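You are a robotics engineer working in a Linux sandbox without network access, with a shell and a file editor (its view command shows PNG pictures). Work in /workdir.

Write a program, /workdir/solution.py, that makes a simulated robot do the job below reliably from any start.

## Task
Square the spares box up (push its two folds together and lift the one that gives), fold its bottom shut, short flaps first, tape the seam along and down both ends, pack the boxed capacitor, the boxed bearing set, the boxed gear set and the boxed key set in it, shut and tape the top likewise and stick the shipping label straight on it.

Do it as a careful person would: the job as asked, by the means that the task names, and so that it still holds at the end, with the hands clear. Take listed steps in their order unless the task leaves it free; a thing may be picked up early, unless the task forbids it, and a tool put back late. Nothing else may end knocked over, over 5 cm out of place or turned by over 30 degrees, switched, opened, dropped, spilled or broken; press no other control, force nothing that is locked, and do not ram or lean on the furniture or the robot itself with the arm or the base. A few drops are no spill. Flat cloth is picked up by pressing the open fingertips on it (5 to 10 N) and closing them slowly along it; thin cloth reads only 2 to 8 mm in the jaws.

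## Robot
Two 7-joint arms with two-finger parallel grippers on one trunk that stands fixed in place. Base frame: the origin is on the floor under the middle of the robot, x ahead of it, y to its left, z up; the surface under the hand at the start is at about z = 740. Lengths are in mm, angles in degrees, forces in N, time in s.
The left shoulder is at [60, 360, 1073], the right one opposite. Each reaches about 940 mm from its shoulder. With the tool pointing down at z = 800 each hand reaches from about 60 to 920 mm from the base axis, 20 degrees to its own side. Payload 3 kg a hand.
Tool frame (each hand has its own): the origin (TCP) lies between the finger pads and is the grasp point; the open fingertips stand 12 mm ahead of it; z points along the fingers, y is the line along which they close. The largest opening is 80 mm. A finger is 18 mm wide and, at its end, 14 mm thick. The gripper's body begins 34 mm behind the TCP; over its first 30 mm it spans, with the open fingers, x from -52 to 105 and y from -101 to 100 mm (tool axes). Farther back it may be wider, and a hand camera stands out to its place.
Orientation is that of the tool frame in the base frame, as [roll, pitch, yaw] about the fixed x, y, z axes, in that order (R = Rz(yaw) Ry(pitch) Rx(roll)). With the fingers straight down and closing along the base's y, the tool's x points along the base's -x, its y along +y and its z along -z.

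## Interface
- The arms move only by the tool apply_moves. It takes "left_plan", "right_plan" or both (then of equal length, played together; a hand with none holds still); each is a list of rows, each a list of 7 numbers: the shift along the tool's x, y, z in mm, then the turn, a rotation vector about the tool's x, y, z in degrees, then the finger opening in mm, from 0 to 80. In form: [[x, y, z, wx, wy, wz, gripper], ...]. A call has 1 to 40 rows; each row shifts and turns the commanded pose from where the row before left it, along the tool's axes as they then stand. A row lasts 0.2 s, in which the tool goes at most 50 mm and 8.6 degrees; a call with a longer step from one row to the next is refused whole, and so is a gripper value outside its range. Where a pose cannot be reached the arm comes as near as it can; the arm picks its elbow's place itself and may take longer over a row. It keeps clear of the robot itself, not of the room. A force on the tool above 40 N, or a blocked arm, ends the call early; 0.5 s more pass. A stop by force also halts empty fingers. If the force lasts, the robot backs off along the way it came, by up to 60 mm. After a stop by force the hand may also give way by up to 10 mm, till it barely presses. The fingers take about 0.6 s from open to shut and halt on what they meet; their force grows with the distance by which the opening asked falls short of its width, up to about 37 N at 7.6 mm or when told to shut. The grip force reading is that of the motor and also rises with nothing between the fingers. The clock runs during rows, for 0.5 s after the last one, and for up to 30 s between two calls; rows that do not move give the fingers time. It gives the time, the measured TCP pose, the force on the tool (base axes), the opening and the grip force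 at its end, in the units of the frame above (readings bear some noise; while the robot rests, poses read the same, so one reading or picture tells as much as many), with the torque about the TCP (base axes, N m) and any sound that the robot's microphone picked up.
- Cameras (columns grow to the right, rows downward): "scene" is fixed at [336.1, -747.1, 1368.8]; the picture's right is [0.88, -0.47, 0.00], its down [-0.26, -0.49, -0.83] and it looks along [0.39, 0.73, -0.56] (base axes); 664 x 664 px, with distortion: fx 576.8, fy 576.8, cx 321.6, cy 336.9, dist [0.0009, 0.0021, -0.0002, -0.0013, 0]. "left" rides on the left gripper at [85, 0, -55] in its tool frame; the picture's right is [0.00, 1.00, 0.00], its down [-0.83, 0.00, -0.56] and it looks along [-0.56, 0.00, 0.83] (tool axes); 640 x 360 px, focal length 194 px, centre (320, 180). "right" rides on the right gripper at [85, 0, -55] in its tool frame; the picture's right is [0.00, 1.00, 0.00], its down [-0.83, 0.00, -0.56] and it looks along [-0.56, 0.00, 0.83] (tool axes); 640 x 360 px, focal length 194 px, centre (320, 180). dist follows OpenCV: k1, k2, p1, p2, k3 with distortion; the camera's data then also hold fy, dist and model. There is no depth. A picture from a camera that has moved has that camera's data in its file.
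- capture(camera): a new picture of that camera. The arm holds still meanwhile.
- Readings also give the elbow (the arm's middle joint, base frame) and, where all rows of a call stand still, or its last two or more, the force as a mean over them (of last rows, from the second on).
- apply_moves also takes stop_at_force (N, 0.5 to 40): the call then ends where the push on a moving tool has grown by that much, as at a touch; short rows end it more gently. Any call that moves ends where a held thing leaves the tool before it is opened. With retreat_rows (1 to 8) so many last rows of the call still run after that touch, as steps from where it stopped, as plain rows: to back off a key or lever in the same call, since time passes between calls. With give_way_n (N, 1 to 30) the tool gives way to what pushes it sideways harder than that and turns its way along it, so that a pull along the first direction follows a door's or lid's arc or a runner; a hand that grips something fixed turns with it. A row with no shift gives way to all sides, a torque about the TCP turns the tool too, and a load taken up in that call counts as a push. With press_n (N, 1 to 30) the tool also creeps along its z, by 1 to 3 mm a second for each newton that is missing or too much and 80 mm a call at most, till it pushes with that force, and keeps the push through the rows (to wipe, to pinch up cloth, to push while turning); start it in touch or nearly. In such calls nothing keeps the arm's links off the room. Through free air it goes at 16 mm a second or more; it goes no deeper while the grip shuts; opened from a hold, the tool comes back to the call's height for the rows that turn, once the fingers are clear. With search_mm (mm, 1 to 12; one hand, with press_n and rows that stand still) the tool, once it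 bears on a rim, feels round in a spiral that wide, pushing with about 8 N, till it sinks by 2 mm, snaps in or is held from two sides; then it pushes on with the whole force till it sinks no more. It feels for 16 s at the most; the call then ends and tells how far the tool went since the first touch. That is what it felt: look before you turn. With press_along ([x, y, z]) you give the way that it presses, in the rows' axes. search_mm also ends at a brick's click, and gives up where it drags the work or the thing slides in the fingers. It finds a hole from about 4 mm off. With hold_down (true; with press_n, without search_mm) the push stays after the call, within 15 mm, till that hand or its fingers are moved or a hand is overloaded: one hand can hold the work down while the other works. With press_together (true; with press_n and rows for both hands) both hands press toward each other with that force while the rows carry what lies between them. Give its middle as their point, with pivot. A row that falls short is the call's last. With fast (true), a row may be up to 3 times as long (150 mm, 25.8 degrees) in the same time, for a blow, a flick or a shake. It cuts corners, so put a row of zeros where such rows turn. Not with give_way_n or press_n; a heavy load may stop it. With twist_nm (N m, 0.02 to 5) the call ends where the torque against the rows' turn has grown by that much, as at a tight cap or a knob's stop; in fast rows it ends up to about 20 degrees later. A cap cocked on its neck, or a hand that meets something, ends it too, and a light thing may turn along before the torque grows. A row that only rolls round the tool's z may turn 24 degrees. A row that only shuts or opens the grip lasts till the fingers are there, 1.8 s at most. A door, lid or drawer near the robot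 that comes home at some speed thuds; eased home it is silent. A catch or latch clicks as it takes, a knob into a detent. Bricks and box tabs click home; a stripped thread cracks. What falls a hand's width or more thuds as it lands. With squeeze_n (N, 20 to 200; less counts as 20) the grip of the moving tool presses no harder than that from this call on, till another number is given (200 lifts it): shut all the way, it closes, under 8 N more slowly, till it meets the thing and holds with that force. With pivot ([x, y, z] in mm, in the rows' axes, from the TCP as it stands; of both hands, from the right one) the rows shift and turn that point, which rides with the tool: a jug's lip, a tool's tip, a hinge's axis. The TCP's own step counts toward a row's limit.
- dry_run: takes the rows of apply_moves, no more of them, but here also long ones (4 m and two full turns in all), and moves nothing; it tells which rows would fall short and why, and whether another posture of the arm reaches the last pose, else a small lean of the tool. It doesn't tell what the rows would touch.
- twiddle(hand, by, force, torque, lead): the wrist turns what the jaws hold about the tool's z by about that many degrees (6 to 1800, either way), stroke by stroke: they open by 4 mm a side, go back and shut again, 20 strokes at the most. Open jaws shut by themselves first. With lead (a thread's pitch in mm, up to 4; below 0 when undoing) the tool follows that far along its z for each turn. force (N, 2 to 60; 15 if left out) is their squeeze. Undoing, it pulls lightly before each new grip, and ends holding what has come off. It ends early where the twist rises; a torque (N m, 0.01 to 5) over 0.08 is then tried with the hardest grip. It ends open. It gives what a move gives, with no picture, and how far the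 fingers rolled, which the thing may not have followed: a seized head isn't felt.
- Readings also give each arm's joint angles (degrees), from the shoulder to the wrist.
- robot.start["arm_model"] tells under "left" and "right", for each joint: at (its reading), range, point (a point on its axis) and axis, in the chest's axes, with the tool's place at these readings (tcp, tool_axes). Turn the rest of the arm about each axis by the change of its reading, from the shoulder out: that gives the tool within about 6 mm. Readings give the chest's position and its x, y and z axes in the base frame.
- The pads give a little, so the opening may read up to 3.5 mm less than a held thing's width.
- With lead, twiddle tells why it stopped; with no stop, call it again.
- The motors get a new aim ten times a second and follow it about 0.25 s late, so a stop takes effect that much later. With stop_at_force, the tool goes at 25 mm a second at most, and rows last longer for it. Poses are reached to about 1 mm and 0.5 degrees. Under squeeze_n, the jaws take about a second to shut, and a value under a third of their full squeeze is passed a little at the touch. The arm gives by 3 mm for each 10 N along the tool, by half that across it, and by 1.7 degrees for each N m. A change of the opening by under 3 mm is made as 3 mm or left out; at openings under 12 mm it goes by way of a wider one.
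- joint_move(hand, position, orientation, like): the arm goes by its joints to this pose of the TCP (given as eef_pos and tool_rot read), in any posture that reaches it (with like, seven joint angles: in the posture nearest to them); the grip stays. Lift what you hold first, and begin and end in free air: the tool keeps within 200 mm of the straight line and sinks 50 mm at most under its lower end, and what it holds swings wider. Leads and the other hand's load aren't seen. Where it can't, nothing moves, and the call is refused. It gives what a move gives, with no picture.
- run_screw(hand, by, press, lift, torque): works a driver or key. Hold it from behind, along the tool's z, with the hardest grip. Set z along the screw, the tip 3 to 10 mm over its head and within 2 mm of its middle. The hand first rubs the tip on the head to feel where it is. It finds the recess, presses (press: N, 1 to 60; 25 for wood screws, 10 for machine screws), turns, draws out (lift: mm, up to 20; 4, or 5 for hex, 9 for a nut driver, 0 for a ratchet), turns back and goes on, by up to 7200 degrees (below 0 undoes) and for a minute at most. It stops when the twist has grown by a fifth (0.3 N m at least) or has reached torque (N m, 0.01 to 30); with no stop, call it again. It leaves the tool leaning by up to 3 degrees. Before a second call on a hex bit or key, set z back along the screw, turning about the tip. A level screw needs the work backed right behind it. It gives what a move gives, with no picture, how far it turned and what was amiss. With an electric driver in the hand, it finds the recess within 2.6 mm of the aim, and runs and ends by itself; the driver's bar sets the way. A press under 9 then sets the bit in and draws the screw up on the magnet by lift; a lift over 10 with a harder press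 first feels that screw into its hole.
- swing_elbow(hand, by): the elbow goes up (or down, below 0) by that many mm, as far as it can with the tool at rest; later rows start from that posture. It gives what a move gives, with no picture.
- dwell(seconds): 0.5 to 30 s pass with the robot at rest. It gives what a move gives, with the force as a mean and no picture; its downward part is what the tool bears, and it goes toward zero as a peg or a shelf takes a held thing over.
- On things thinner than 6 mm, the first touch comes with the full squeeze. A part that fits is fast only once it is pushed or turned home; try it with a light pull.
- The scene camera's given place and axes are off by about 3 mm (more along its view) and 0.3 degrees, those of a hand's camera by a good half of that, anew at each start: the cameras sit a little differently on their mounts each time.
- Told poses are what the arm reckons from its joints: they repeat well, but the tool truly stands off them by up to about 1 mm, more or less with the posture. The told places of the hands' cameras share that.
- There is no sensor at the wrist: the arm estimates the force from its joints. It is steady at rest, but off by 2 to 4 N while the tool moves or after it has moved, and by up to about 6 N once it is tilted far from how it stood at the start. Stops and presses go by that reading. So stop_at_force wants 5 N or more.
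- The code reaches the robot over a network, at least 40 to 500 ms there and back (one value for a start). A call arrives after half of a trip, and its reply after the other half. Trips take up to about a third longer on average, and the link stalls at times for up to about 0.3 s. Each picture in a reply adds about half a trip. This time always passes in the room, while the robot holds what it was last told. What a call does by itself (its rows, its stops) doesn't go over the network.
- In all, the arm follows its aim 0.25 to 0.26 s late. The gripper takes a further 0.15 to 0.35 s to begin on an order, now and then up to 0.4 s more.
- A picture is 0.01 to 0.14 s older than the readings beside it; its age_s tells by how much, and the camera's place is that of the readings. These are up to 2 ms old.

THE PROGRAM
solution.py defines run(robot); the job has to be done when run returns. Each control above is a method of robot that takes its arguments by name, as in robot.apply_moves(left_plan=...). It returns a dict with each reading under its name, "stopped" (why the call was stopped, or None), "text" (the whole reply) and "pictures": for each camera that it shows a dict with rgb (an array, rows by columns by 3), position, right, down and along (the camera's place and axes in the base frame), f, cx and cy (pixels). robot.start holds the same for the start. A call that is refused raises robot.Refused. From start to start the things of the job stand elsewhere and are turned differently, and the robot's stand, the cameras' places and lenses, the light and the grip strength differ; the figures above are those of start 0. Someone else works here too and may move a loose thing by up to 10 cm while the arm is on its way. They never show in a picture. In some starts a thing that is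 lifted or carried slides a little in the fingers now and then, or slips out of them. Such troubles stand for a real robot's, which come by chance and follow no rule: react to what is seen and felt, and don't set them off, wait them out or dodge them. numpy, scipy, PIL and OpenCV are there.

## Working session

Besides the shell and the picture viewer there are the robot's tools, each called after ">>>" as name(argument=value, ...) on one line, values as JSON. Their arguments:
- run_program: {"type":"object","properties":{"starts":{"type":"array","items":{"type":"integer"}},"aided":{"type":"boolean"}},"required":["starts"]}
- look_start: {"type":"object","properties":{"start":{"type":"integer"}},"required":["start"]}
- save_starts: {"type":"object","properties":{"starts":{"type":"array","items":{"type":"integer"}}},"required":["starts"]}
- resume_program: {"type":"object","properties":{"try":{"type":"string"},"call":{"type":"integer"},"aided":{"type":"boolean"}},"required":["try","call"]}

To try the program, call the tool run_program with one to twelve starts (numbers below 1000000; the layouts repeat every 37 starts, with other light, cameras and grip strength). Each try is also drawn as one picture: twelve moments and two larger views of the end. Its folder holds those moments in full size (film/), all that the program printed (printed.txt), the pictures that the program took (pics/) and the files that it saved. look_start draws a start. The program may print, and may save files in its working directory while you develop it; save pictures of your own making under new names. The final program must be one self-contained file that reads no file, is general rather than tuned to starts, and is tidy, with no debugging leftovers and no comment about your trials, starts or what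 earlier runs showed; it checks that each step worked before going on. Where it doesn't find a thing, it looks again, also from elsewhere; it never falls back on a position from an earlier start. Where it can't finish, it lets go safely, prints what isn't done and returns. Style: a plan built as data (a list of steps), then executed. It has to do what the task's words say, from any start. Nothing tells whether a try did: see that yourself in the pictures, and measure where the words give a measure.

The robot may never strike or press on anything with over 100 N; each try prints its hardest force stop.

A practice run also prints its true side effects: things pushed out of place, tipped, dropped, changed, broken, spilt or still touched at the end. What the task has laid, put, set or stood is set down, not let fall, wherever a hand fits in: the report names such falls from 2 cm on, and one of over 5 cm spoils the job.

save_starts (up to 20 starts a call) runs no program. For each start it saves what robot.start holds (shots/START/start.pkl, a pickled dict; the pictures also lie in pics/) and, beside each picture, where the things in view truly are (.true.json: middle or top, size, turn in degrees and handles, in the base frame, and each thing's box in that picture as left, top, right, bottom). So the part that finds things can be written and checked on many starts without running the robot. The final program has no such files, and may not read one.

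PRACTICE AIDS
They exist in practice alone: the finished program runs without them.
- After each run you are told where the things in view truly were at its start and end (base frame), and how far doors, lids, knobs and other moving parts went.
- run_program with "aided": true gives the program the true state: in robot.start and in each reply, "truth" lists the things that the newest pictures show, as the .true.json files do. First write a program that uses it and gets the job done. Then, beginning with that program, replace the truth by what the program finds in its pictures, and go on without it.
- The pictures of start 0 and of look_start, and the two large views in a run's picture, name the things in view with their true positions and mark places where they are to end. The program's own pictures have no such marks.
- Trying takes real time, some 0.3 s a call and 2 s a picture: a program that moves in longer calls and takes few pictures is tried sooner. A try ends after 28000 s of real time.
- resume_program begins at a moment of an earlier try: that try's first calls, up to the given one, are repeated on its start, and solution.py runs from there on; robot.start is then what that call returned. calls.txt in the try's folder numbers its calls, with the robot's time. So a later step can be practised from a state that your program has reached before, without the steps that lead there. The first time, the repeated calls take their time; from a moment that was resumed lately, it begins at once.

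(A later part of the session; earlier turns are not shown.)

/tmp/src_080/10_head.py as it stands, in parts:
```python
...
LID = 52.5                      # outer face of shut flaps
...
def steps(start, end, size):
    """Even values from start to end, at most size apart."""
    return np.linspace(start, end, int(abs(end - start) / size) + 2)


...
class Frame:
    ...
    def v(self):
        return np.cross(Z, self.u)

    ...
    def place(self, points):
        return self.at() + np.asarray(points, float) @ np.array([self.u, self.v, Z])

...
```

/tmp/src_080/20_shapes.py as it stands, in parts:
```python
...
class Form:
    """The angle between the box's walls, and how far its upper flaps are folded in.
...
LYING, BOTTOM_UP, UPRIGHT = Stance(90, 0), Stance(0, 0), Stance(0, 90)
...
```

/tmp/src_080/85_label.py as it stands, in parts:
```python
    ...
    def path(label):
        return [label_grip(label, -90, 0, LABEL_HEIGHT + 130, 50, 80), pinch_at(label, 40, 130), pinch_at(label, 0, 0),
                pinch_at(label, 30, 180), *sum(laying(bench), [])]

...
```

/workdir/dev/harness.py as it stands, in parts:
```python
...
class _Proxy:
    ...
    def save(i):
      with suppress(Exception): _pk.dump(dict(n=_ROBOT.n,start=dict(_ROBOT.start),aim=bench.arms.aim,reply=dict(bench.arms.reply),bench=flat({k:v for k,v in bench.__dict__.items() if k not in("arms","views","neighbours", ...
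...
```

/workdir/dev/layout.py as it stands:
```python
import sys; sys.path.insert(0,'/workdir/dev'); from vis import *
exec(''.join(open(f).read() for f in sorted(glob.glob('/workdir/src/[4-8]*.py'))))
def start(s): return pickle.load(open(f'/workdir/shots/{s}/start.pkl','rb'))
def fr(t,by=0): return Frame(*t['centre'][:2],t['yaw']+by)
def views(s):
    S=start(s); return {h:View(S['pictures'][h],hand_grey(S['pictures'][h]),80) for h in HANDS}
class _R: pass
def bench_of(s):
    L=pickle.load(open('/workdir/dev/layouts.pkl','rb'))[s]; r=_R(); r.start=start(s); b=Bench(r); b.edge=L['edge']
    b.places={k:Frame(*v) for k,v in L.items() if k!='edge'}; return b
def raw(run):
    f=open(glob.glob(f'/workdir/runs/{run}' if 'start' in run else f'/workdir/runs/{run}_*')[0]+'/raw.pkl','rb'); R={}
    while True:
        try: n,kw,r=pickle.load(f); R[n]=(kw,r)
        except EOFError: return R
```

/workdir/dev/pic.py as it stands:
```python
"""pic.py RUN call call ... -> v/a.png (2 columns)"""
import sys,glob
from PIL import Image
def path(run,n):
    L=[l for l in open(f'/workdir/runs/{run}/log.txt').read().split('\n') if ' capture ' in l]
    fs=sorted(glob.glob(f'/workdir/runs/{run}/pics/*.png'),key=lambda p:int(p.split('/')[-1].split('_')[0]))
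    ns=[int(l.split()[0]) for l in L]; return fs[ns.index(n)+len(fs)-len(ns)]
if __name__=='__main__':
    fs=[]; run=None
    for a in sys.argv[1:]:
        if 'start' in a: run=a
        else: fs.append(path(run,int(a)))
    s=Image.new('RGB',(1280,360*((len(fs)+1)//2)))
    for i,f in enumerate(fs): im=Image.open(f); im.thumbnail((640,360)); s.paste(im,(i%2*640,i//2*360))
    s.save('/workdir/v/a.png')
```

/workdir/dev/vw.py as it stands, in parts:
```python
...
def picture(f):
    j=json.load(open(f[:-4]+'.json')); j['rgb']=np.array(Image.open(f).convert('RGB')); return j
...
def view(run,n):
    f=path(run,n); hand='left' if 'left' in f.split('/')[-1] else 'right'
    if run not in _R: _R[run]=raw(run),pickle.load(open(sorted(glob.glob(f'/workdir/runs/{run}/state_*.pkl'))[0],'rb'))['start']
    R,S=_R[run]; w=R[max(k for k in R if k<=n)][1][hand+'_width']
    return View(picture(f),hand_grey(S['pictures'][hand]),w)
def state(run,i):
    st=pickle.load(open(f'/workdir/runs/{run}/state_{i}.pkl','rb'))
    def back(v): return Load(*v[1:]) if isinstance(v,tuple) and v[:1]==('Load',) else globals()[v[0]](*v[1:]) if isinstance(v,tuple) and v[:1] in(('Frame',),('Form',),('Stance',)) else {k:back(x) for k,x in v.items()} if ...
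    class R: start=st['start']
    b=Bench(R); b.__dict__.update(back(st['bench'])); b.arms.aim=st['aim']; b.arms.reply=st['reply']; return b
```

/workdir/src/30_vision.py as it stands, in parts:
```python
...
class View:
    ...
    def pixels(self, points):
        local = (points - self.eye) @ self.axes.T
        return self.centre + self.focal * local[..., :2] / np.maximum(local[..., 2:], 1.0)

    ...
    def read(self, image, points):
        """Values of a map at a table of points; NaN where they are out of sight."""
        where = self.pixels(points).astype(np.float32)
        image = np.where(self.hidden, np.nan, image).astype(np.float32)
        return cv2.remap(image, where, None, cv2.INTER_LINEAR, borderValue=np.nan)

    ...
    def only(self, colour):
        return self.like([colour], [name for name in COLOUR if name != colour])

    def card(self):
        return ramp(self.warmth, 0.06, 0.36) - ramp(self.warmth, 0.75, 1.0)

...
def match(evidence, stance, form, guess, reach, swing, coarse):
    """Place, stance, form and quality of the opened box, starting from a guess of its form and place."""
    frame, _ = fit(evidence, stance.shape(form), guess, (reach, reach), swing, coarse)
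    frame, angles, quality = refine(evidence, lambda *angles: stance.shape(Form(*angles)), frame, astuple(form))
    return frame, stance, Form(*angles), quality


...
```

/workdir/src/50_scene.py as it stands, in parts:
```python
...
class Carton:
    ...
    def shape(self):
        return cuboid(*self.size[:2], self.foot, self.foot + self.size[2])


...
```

View /workdir/v/a.png

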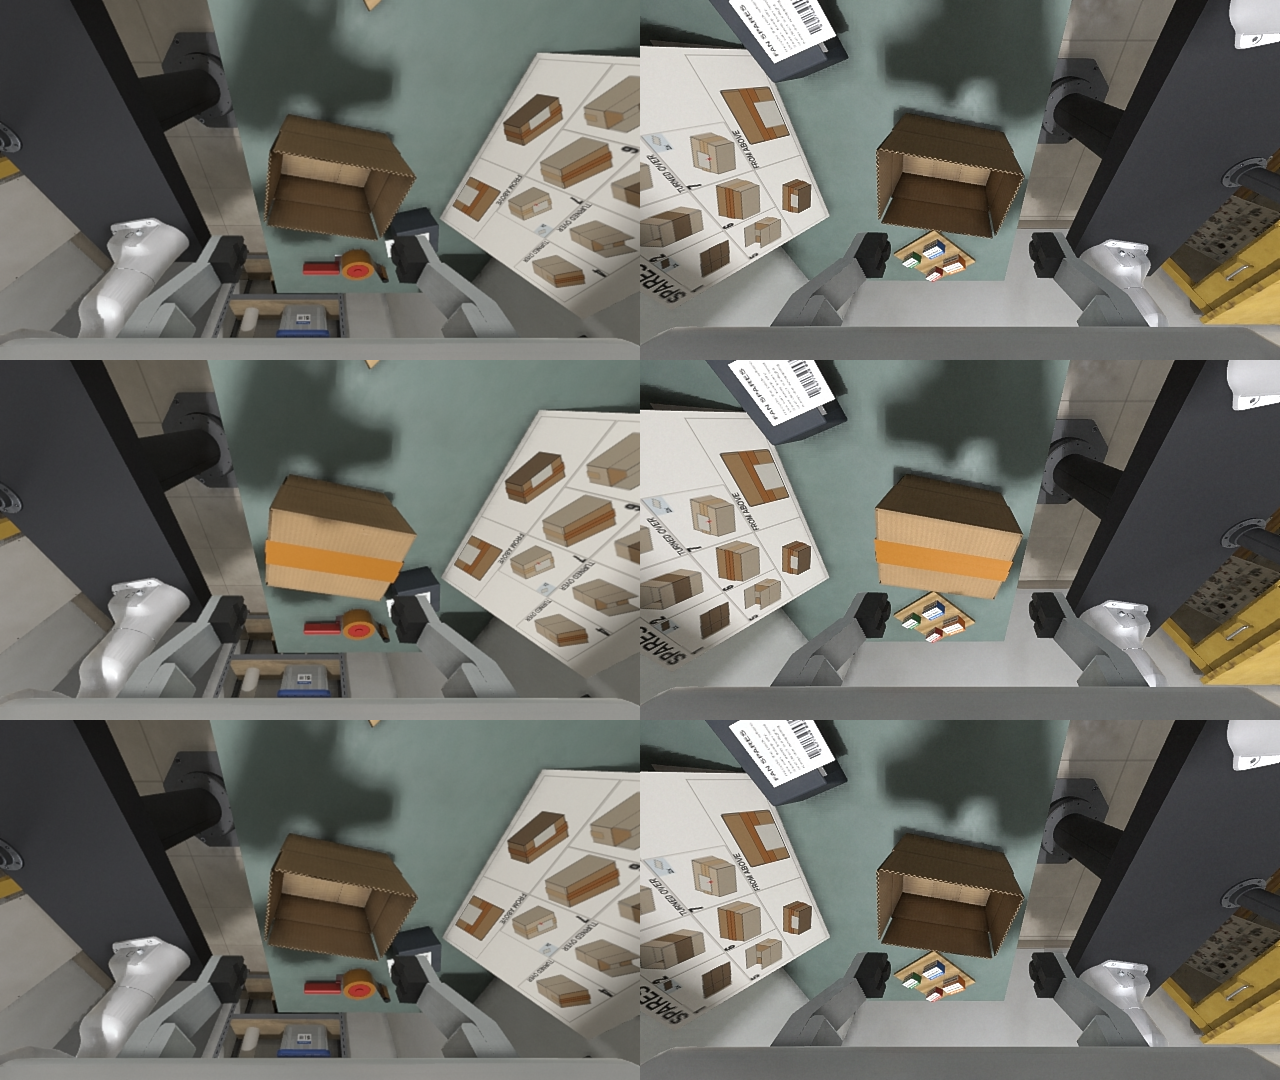

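```bash
cd /workdir && cat > /tmp/a.py <<'E'
exec(open('/workdir/dev/vw.py').read())
import re
for d in sorted(glob.glob('/workdir/runs/080_*')):
    run=d.split('/')[-1]
    try: b=state(run,10)
    except Exception as e: continue
    st=open(d+'/steps.txt').read().split('\n')
    n0=int(re.match(r'\d+@(\d+)',[s for s in st if s.startswith('10@')][0]).group(1))
    caps=[int(l.split()[0]) for l in open(d+'/log.txt') if ' capture ' in l and int(l.split()[0])>n0][:2]
    ev=[(v,v.card()) for v in (view(run,n) for n in caps)]
    r=[match(ev,s,f,b.box,24,9,6) for s,f in ((UPRIGHT,Form()),(b.stance,b.form))]
    seam=r[0][0].place([[(a,0,b.mid+LID) for a in range(-80,81,10)]])
    print(run,[round(x[-1],3) for x in r],np.round(astuple(r[0][2])),np.nanmean([v.read(v.only('tape'),seam) for v,_ in ev]))
E
python3 /tmp/a.py; cat src/75_tape.py
```

```text
080_start101 [np.float64(0.9), np.float64(0.803)] [92.  2.  3.  3.] 0.032613922
080_start108 [np.float64(0.864), np.float64(0.762)] [92.  2.  2.  4.] 0.08013626
080_start110 [np.float64(0.887), np.float64(0.773)] [91.  2.  4.  4.] 0.0025906167
080_start41 [np.float64(0.664), np.float64(0.698)] [89.  2.  2.  3.] 0.012720973
080_start46 [np.float64(0.86), np.float64(0.778)] [90.  1.  3.  3.] 0.17903844
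080_start58 [np.float64(0.826), np.float64(0.755)] [90.  2.  3.  3.] 0.18749753
080_start60 [np.float64(0.89), np.float64(0.775)] [91.  1.  2.  3.] 0.034901083
080_start63 [np.float64(0.862), np.float64(0.802)] [90.  1.  2.  3.] 0.018240182
080_start74 [np.float64(0.821), np.float64(0.75)] [92.  1.  2.  3.] 0.04480677
080_start93 [np.float64(0.831), np.float64(0.725)] [93.  2.  3.  3.] 0.1294955
# ---------------------------------------------------------------------------- taping

def gun_grip(gun, lift=0.0, ahead=0.0, opening=None):
    return gun.at(GUN_GRIP[0] + ahead, GUN_GRIP[1], GUN_MID - 2 + lift), tool(-Z, -gun.u), opening


def resting_place(bench, gun):
    """Where the gun goes after use: where it lay, or just beside that if the hand needs the room for the label."""
    feeder = bench.places[FEEDER.name]
    along, across, _ = feeder.local(gun.at(*GUN_HUB))
    shift = np.clip(across + 95, 0, bench.gun_leeway) * (along > -280)
    bench.gun_leeway -= shift
    return Frame(*(gun.at() - shift * feeder.v)[:2], gun.yaw)


def take_gun(bench):
    """Grip the handle right behind the roll, where the gun's weight twists it least."""
    gun = bench.see(GUN, "right", lambda gun: [gun_grip(gun, 130, 20, 80), gun_grip(gun)])
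    bench.gun_home = bench.gun_home or resting_place(bench, gun)
    bench.arms.go("right", gun_grip(gun, 55, -8, 56), step=25)
    bench.take("right", GUN.name, [gun_grip(gun, 0, -8), gun_grip(gun, 0, 1)],
               Load(HANDLE_WIDTH, gun_grip(bench.gun_home)), 200)


def handle_pixels(arms):
    """How wide the held gun's handle looks; it grows as the handle rises toward the camera."""
    red = arms.look("right").red()[170] > 0.5
    return max(1, sum(np.minimum.accumulate(half).sum() for half in (red[320:], red[319::-1])))


def match_gun(views, near):
    """Place, tumble and quality of the gun that fits some views best, near a point."""
    starts = [Frame(*near[:2], yaw) for yaw in (0, 90, 180, 270)]
    evidence = [(view, view.red()) for view in views]
    place, quality = best(fit(evidence, GUN_RED, start, (130, 130), 45, 9) for start in starts)
    if quality > 0.55:
        return refine(evidence, lambda: GUN_RED, place)[0].moved(*GUN_HUB), ON_ITS_SIDE, quality
    evidence, found = [(view, view.gun()) for view in views], []
    tumbles = [Tumble(roll, pitch, 3) for roll, pitch in product((0, 90, 180, -90), (-10, 15, 45))]
    guesses = [(tumble, *fit(evidence, tumble.shape, start.moved(60), (110, 110), 45, 14))
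               for tumble, start in product(tumbles, starts)]
    for tumble, place, _ in sorted(guesses, key=lambda guess: -guess[-1])[:6]:
        place, angles, quality = refine(evidence, lambda *angles: Tumble(*angles).shape, place, astuple(tumble), 7)
        tumble = Tumble(*angles)
        found.append((place, tumble, quality * fit(evidence, tumble.shape, place, (0, 0), 0, 2)[1]))
    return best(found)


def find_fallen_gun(bench):
    """Search the table for the gun's red, and look at that from the two sides on which the box hides least of it."""
    def reds(view):
        return [blob for blob in blobs(view, view.red(), 50, 900)
                if -30 < blob[0] - bench.edge < 700 and -680 < blob[1] < 200 and not bench.box.holds(blob, 200, 130)]

    def hindrance(view, blob):
        sight = np.linspace(blob, view.points(view.pixels(blob), bench.mid + REACH_OF_FLAPS), 10)
        return sum(bench.box.holds(point, 260, 190) for point in sight)

    for x, y in LOOKOUTS:
        lookout = bench.views_from(x, y, 410)["right"]
        for blob in reds(lookout)[:1]:
            views = bench.views_of(Frame(*blob[:2], 0), 350)[::-1] + [lookout]
            views = sorted(views, key=partial(hindrance, blob=blob))[:2]
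            place, tumble, quality = match_gun(views, (reds(views[0]) + [blob])[0])
            if quality > 0.2:
                bench.arms.park("left")
                return place, tumble
    raise Trouble("the tape gun is not to be seen")


def roll_holds(bench, place, tumble):
    """Ways to get hold of the fallen gun's roll, with their costs: shut fingers on its top, or open ones astride it."""
    roll, face = place.place(tumble.place(np.vstack(GUN_ROLL))), turn(Z, place.yaw) @ tumble.axes[:, 2]
    away, inward = unit(place.at() - bench.box.at()), unit((SHOULDER["right"] - place.at()) * (1, 1, 0))
    top = roll[roll[:, 2] > roll[:, 2].max() - 4]
    middle, rim = top.mean(axis=0), top[np.argmax(top @ inward)]
    holds = [(tips_at(middle, leaning(away, 15), away, 0), 0)]
    holds += [(tips_at((middle + 2 * rim) / 3, leaning(inward, lean), -inward, 0), 3) for lean in (25, 35, 45, 55)]
    if abs(face[2]) < 0.4:
        near = unit(np.cross(face, Z) * (np.cross(face, Z) @ inward))
        holds += [(backed(tips_at(roll.mean(axis=0), leaning(near, lean), -near), 30, 80), lean - 45) for lean in (0, 15)]
    return holds


def drag_gun(bench, place, tumble):
    """Draw the fallen gun toward easy reach, off the box and the feeder. If the box bars the way, it goes aside first."""
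    def comfort(spot):
        return (min(spot.distance(bench.box), 330) + min(spot.distance(bench.places[FEEDER.name]), 200)
                - 2 * max(span("right", spot.at(up=50), -Z) - 560, 0) - 0.3 * spot.distance(bench.gun_home))

    arms, (hold, clearance) = bench.arms, bench.easiest("right", roll_holds(bench, place, tumble))
    if clearance < 0 and shove_box(bench, bench.spot_aside(place.at())):
        return
    if clearance < -15:
        raise Trouble("the way to the tape gun is barred")
    way = max((replace(place, yaw=yaw).moved(130) for yaw in range(0, 360, 15)), key=comfort).at() - place.at()
    astride = hold[2] > 0
    arms.travel({"right": reachable("right", shifted(hold, 50 * Z, hold[2]))})
    with suppress(Refusal):
        arms.go("right", shifted(hold, 25 * Z), shifted(hold, 0 if astride else -20 * Z), step=4, stop_at_force=10)
    if astride:
        arms.grip(["right"], 0, squeeze_n=200)
    start = shifted(arms.aim["right"], (5 if astride else -4) * Z)
    arms.go("right", shifted(start, 0.03 * way), shifted(start, way), step=8)
    arms.grip(["right"], hold[2])
    arms.go("right", shifted(start, way + 50 * Z), step=15)


def right_gun(bench, place, tumble):
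    """Take the fallen gun by its handle and set it down at its place, a quarter turn nearer to its proper side."""
    nose, left, up = (turn(Z, place.yaw) @ tumble.axes).T
    along = -42 if up[2] > 0.8 else -62
    handle = place.place(tumble.place((along, GUN_GRIP[1], GUN_MID)))
    inward, options = unit((SHOULDER["right"] - handle) * (1, 1, 0)), []
    for lean in (0, 15, 30):
        fingers = leaning(inward, lean)
        axes = tool(fingers - nose * (fingers @ nose), -nose)
        options.append((raised((handle, axes, None), 16 + 42 * abs(axes[2, 1])), lean / 3))
    grip, clearance = bench.easiest("right", options)
    if clearance < -5 or span("right", grip[0], grip[1][:, 2]) > FAR + 15:
        return drag_gun(bench, place, tumble)
    quarter = round(np.degrees(np.arctan2(-grip[1][:, 2] @ left, -grip[1][:, 2] @ np.cross(nose, left))) / 90) % 4
    tilt, height = ((0, GUN_MID), (-38, 52), (78, 94), (38, 80))[quarter]
    home = bench.gun_home
    lay = home.at(along, GUN_GRIP[1], height), turn(home.u, tilt) @ tool(-Z, -home.u), None
    bench.arms.travel({"right": backed(grip, 70, (HANDLE_WIDTH, HANDLE_HEIGHT)[quarter % 2] + 32)})
    bench.take("right", GUN.name, [grip], Load((HANDLE_WIDTH + HANDLE_HEIGHT) / 2, lay, 15), 200)
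    bench.arms.go("right", reachable("right", shifted(grip, 120 * Z)), step=15)
    bench.carry_back("right")


def return_gun(bench):
    """If the gun has left the hand on its way, fetch it and lay it on its side again."""
    for _ in range(8):
        if not bench.gun_home:
            return
        place, tumble = find_fallen_gun(bench)
        gun = place.moved(-GUN_HUB[0], -GUN_HUB[1]).facing(bench.gun_home.yaw, 360)
        if tumble == ON_ITS_SIDE and gun.distance(bench.gun_home) < 30 and abs(gun.yaw - bench.gun_home.yaw) < 15:
            bench.places[GUN.name], bench.gun_home = gun, None
        else:
            right_gun(bench, place, tumble)
    if bench.gun_home:
        raise Trouble("the tape gun does not come to lie on its side")


def is_gun_back(bench):
    return bench.gun_home is None


class Strip:
    """One strip of tape: up the far end, along the seam and down the near end of the box.

    The right hand leads the gun's roller a little into the card, and the arm's give makes the pressure.
    The left hand holds the long flaps shut. A weak grip holds the gun flatter at the near end, where the push
    would else twist it out of the jaws.
    """

    END, TOP = HALF_LONG + CARD + ROLLER, LONG_HINGE + CARD + ROLLER
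    STEEP, SHALLOW = 100, 36
    LEVER = np.array([GUN_GRIP[0] - GUN_ROLLER[0], GUN_ROLLER[1] - GUN_GRIP[1], 0.0])

    def __init__(self, bench):
        self.arms, self.box, self.mid = bench.arms, bench.box.facing(0), bench.mid
        self.aside = self.box.at(60, -300, CLEAR), tool(self.box.v, -self.box.u), None
        self.lead, self.droop, self.flat = np.zeros(3), 0.0, self.SHALLOW - 16 * bench.weakness
        self.unloaded, self.started = None, False

    def roller(self, along, up, pitch):
        axes = tool(self.box.v, Z * sin(pitch) - self.box.u * cos(pitch))
        return self.box.at(along, 0, self.mid + up) + self.lead - axes @ self.LEVER, axes @ turn(Y, -self.droop), None

    def roll(self, *places, **options):
        self.arms.go("right", *[self.roller(*place) for place in places], **options)

    def hover(self, *places):
        """Move free of the card, and note what the arm feels there."""
        self.roll(*places, step=6, rest=2)
        self.unloaded = self.arms.force("right")

    def lay(self, places, normal, push, give):
        """Roll through places, leading the roller so deep that it pushes with a force (give is in mm per N).

        Where the handle begins to prise the jaws apart, the roller pushes as hard as the grip allows.
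        Tape is heard to come off the roll at every second place at least; where it is not, the push is raised.
        """
        arms, felt, silent = self.arms, 0.0, 1
        for place in places:
            silent += 1
            for _ in range(7 if felt < push / 2 else 2 if silent < 2 else 4):
                width = arms.width("right")
                self.roll(place, step=6, rest=3)
                if arms.heard("rip"):
                    self.started, silent = True, 0
                felt, prised = (arms.force("right") - self.unloaded) @ normal, arms.width("right") > width + 0.25
                firm = prised or felt > 0.78 * push
                push += 0.8 * (silent > 1 and firm and not prised)
                self.lead -= normal * np.clip((push - felt) * give, -4, 4)
                if firm and silent < 2:
                    break
            if (felt < 1.5 and not prised) or abs(self.lead @ normal) > 28:
                raise Trouble("the roller does not bear on the box")

    def astride(self, up, across=0.0, opening=None):
        return tips_at(self.box.at(-60, across, self.mid + LID + up), leaning(-self.box.u, 10), -self.box.u, opening)

    def beside(self, up, along=20.0, across=57.0):
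        return tips_at(self.box.at(along, across, self.mid + LID + up), leaning(self.box.v, 33), self.box.v, 70)

    def shut_flaps(self):
        self.arms.travel({"left": self.astride(110, opening=78), "right": parked("right")})
        self.arms.go("left", self.astride(28), step=15)
        self.arms.go("left", self.astride(14, opening=60), step=5)
        self.arms.go("left", self.astride(-3), step=3)

    def bring_gun(self):
        """Take the gun to the far end, and make up for what its nose has sunk in the jaws by then."""
        arms = self.arms
        level = handle_pixels(arms)
        arms.go("right", shifted(arms.aim["right"], 150 * Z), step=15)
        arms.go("right", self.aside, self.roller(150, 105, self.STEEP - 8), spin=6, step=30)
        self.droop = CAMERA_ELEVATION * (1 - level / handle_pixels(arms))
        if abs(self.droop) > 24:
            raise Trouble("the tape gun has turned in the hand")
        self.roll((150, 105, self.STEEP - 8), (143, 25, self.STEEP), spin=6, step=30)

    def far_end(self):
        self.hover((self.END + 10, 9, self.STEEP))
        self.lay([(self.END, up, self.STEEP) for up in steps(9, 46, 13)], self.box.u, 5.3, 1.0)
        self.hover((self.END + 4, 56, self.STEEP), (self.END + 4, self.TOP + 7, self.STEEP),
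                   (HALF_LONG + 3, self.TOP + 7, self.STEEP))
        if not self.started:
            raise Trouble("the tape does not take")

    def seam(self):
        def places(*alongs):
            return [(along, self.TOP, np.interp(along, [-95, 60], [self.SHALLOW, self.STEEP])) for along in alongs]

        self.lay(places(HALF_LONG + 3, 90, 65), Z, 8, 0.35)
        self.arms.go("left", self.astride(30), self.astride(40, 120), self.beside(40, 0, 100), self.beside(15), step=25)
        self.arms.go("left", self.beside(-3), step=4, rest=2)
        self.lead = Z * self.lead[2]
        self.lay(places(*steps(45, -106, 20)), Z, 7, 0.4)

    def near_end(self):
        self.roll((-106, self.TOP + 8, self.SHALLOW), (-self.END - 12, self.TOP + 8, self.SHALLOW), step=6)
        self.lead += 4 * Z
        self.hover((-self.END - 12, self.TOP, self.flat), (-self.END - 12, 45, self.flat))
        self.lay([(-self.END, up, self.flat) for up in steps(45, 13, 12)], -self.box.u, 5.3, 1.0)

    def cut(self):
        """Draw the gun away and tip it, so that the tape parts on its blade."""
        self.roll((-self.END - 12, 13, self.flat), step=5)
        self.lead *= 0
        self.roll((-150, 25, 45), (-155, 70, 48), step=20)

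    def withdraw(self):
        arms = self.arms
        position, axes, _ = arms.aim["right"]
        low = self.mid + 140 - self.box.local(position + axes @ self.LEVER)[2]
        arms.go("right", shifted(arms.aim["right"], max(0, low) * Z), step=25)
        arms.go("left", shifted(arms.aim["left"], 45 * Z), self.beside(120, 0, 200), step=30)
        arms.go("right", self.aside, spin=6, step=35)


def tape_seam(bench):
    if bench.gun_home:
        return_gun(bench)
        bench.see_box()
    shove_box(bench, bench.station)
    strip = Strip(bench)
    strip.shut_flaps()
    take_gun(bench)
    try:
        for stage in (strip.bring_gun, strip.far_end, strip.seam, strip.near_end, strip.cut):
            stage()
    finally:
        strip.withdraw()
    bench.put_back("right")
    bench.places[GUN.name], bench.gun_home = bench.gun_home, None


def is_taped(bench):
    """Tape shows on both sides of the seam, all along it and well down both ends."""
    arms, lid = bench.arms, bench.mid + LID
    bench.see_box(short=(90,), right=(55, 90), left=(55, 90))
    box = bench.box.facing(0)
    for hand, other in (HANDS, HANDS[::-1]):
        end = -SIDE[hand] * (HALF_LONG + CARD)
        arms.park(other)
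        view, = arms.peer({hand: (box.at(1.3 * end, SIDE[hand] * 15, lid + 115), tool(-Z, end * box.u), 80)})
        line = [(along, lid) for along in steps(0, 0.95 * end, 10)] + [(end, lid - down) for down in steps(10, 40, 5)]
        warmth = view.read(view.warmth, box.place([
            [(along, across, up) for across in (-10, 10, -48, 48)] for along, up in line]))
        if not np.nanmin(warmth[:, :2].mean(axis=1)) > np.nanmedian(warmth[:, 2:]) + 0.22:
            return False
    arms.park(hand)
    return True
```

```bash
cd /workdir && cat > /tmp/a.py <<'E'
exec(open('/workdir/dev/vw.py').read())
import re
for d in sorted(glob.glob('/workdir/runs/080_*')+glob.glob('/workdir/runs/07[0-6]_*')):
    run=d.split('/')[-1]
    try: 
        b=state(run,10)
        st=open(d+'/steps.txt').read().split('\n')
        n0=int(re.match(r'\d+@(\d+)',[s for s in st if s.startswith('10@')][0]).group(1))
        C=[int(l.split()[0]) for l in open(d+'/log.txt') if ' capture ' in l]
    except Exception as e: continue
    out=[]
    for caps in ([c for c in C if c>n0][:2],[c for c in C if c<n0][-4:-2]):
        try: vs=[view(run,n) for n in caps]
        except Exception: continue
        ev=[(v,v.card()) for v in vs]
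        r=match(ev,UPRIGHT,Form(),b.box,24,9,6)
        seam=r[0].place([[(a,0,b.mid+LID) for a in range(-80,81,10)]])
        out+=[round(r[-1],2),np.round([np.nanmean(v.read(v.only('tape'),seam)) for v in vs],2)]
    print(run,*out)
    if run=='080_start41':
        vs=[view(run,n) for n in (183,184)]
        Image.fromarray((np.hstack([v.card() for v in vs]).clip(0,1)*255).astype(np.uint8)).save('/workdir/v/a.png')
E
python3 /tmp/a.py
```

```text
075_start32 0.91 [0.  0.1] 0.87 [1.  0.9]
075_start37 0.91 [0.1 0. ] 0.86 [1.  0.9]
075_start43 0.84 [0.  0.2] 0.77 [1.  0.9]
075_start59 0.81 [0. 0.] 0.78 [1.  0.9]
075_start64 0.8 [0.  0.2] 0.75 [1.  0.9]
075_start66 0.85 [0. 0.] 0.82 [1.  0.8]
075_start67 0.84 [0.  0.1] 0.8 [1.  0.9]
075_start70 0.87 [0.  0.4] 0.79 [1.  0.9]
075_start71 0.87 [0.  0.3] 0.86 [1.  0.9]
075_start73 0.85 [0. 0.] 0.83 [1.  0.9]
080_start101 0.9 [0.  0.1] 0.87 [1.  0.9]
080_start108 0.86 [0.  0.2] 0.83 [1.  0.9]
080_start110 0.89 [0. 0.] 0.85 [1.  0.9]
080_start41 0.66 [0. 0.] 0.65 [1.  0.9]
080_start46 0.86 [0.  0.3] 0.85 [1.  0.9]
080_start58 0.83 [0.  0.4] 0.81 [1.  0.9]
080_start60 0.89 [0. 0.] 0.86 [1.  0.9]
080_start63 0.86 [0. 0.] 0.81 [1.  0.9]
080_start74 0.82 [0.1 0. ] 0.79 [1.  0.9]
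080_start93 0.83 [0.  0.3] 0.82 [1.  0.9]
```

View /workdir/v/a.png

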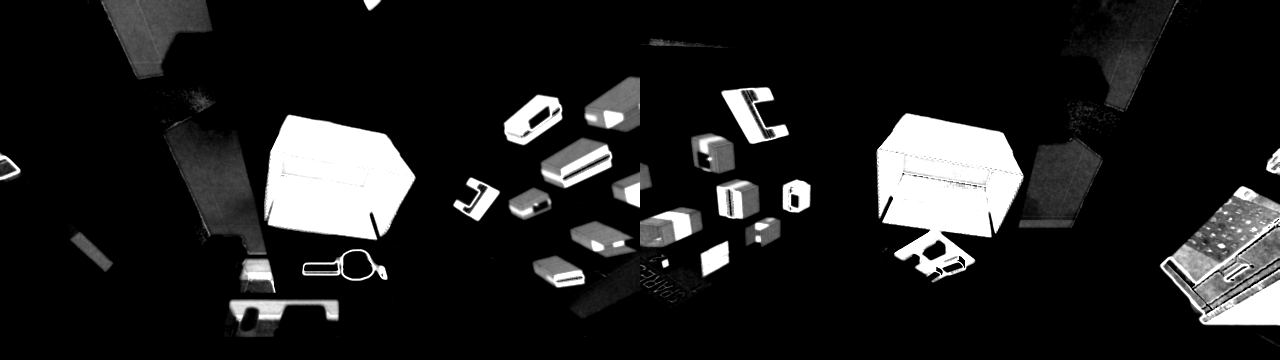

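```bash
cd /workdir && cat > /tmp/a.py <<'E'
exec(open('/workdir/dev/vw.py').read())
run='080_start41'; b=state(run,10)
vs=[view(run,n) for n in (183,184)]
ev=[(v,v.card()) for v in vs]
for e in (ev,ev[:1],ev[1:]):
    r=match(e,UPRIGHT,Form(),b.box,24,9,6); print(r)
r=match(ev,UPRIGHT,Form(),b.box,24,9,6)
ims=[]
for v,n in zip(vs,(183,184)):
    im=cv2.resize(picture(path(run,n))['rgb'],None,fx=3,fy=3)
    for p in r[1].shape(r[2]):
        cv2.polylines(im,[np.round(v.pixels(r[0].place(p))*3+1).astype(np.int32)],True,(0,255,0))
    ims.append(im[300:780,660:1340])
Image.fromarray(np.hstack(ims)).save('v/a.png')
E
python3 /tmp/a.py
```

```text
(Frame(x=np.float64(591.2560975431868), y=np.float64(-52.78988680209754), yaw=np.float64(-13.447096338572436)), Stance(roll=0, lower=90), Form(corner=np.float64(89.21570599416215), short=np.float64(2.325510597884816), right=np.float64(1.5211455896462194), left=np.float64(3.396526389318093)), np.float64(0.6640307168530069))
(Frame(x=np.float64(590.7480911956443), y=np.float64(-57.764926672532056), yaw=np.float64(-11.472767891092758)), Stance(roll=0, lower=90), Form(corner=np.float64(88.84988759422163), short=np.float64(0.9998044431357476), right=np.float64(3.3896028877636204), left=np.float64(1.9446421035662431)), np.float64(0.9485597791474442))
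(Frame(x=np.float64(594.1332831618726), y=np.float64(-47.61992791576478), yaw=np.float64(-11.851357199776183)), Stance(roll=0, lower=90), Form(corner=np.float64(89.36391710019639), short=np.float64(2.6375090255132885), right=np.float64(2.6583639115123647), left=np.float64(7.119324516651246)), np.float64(0.8879221885635306))
```

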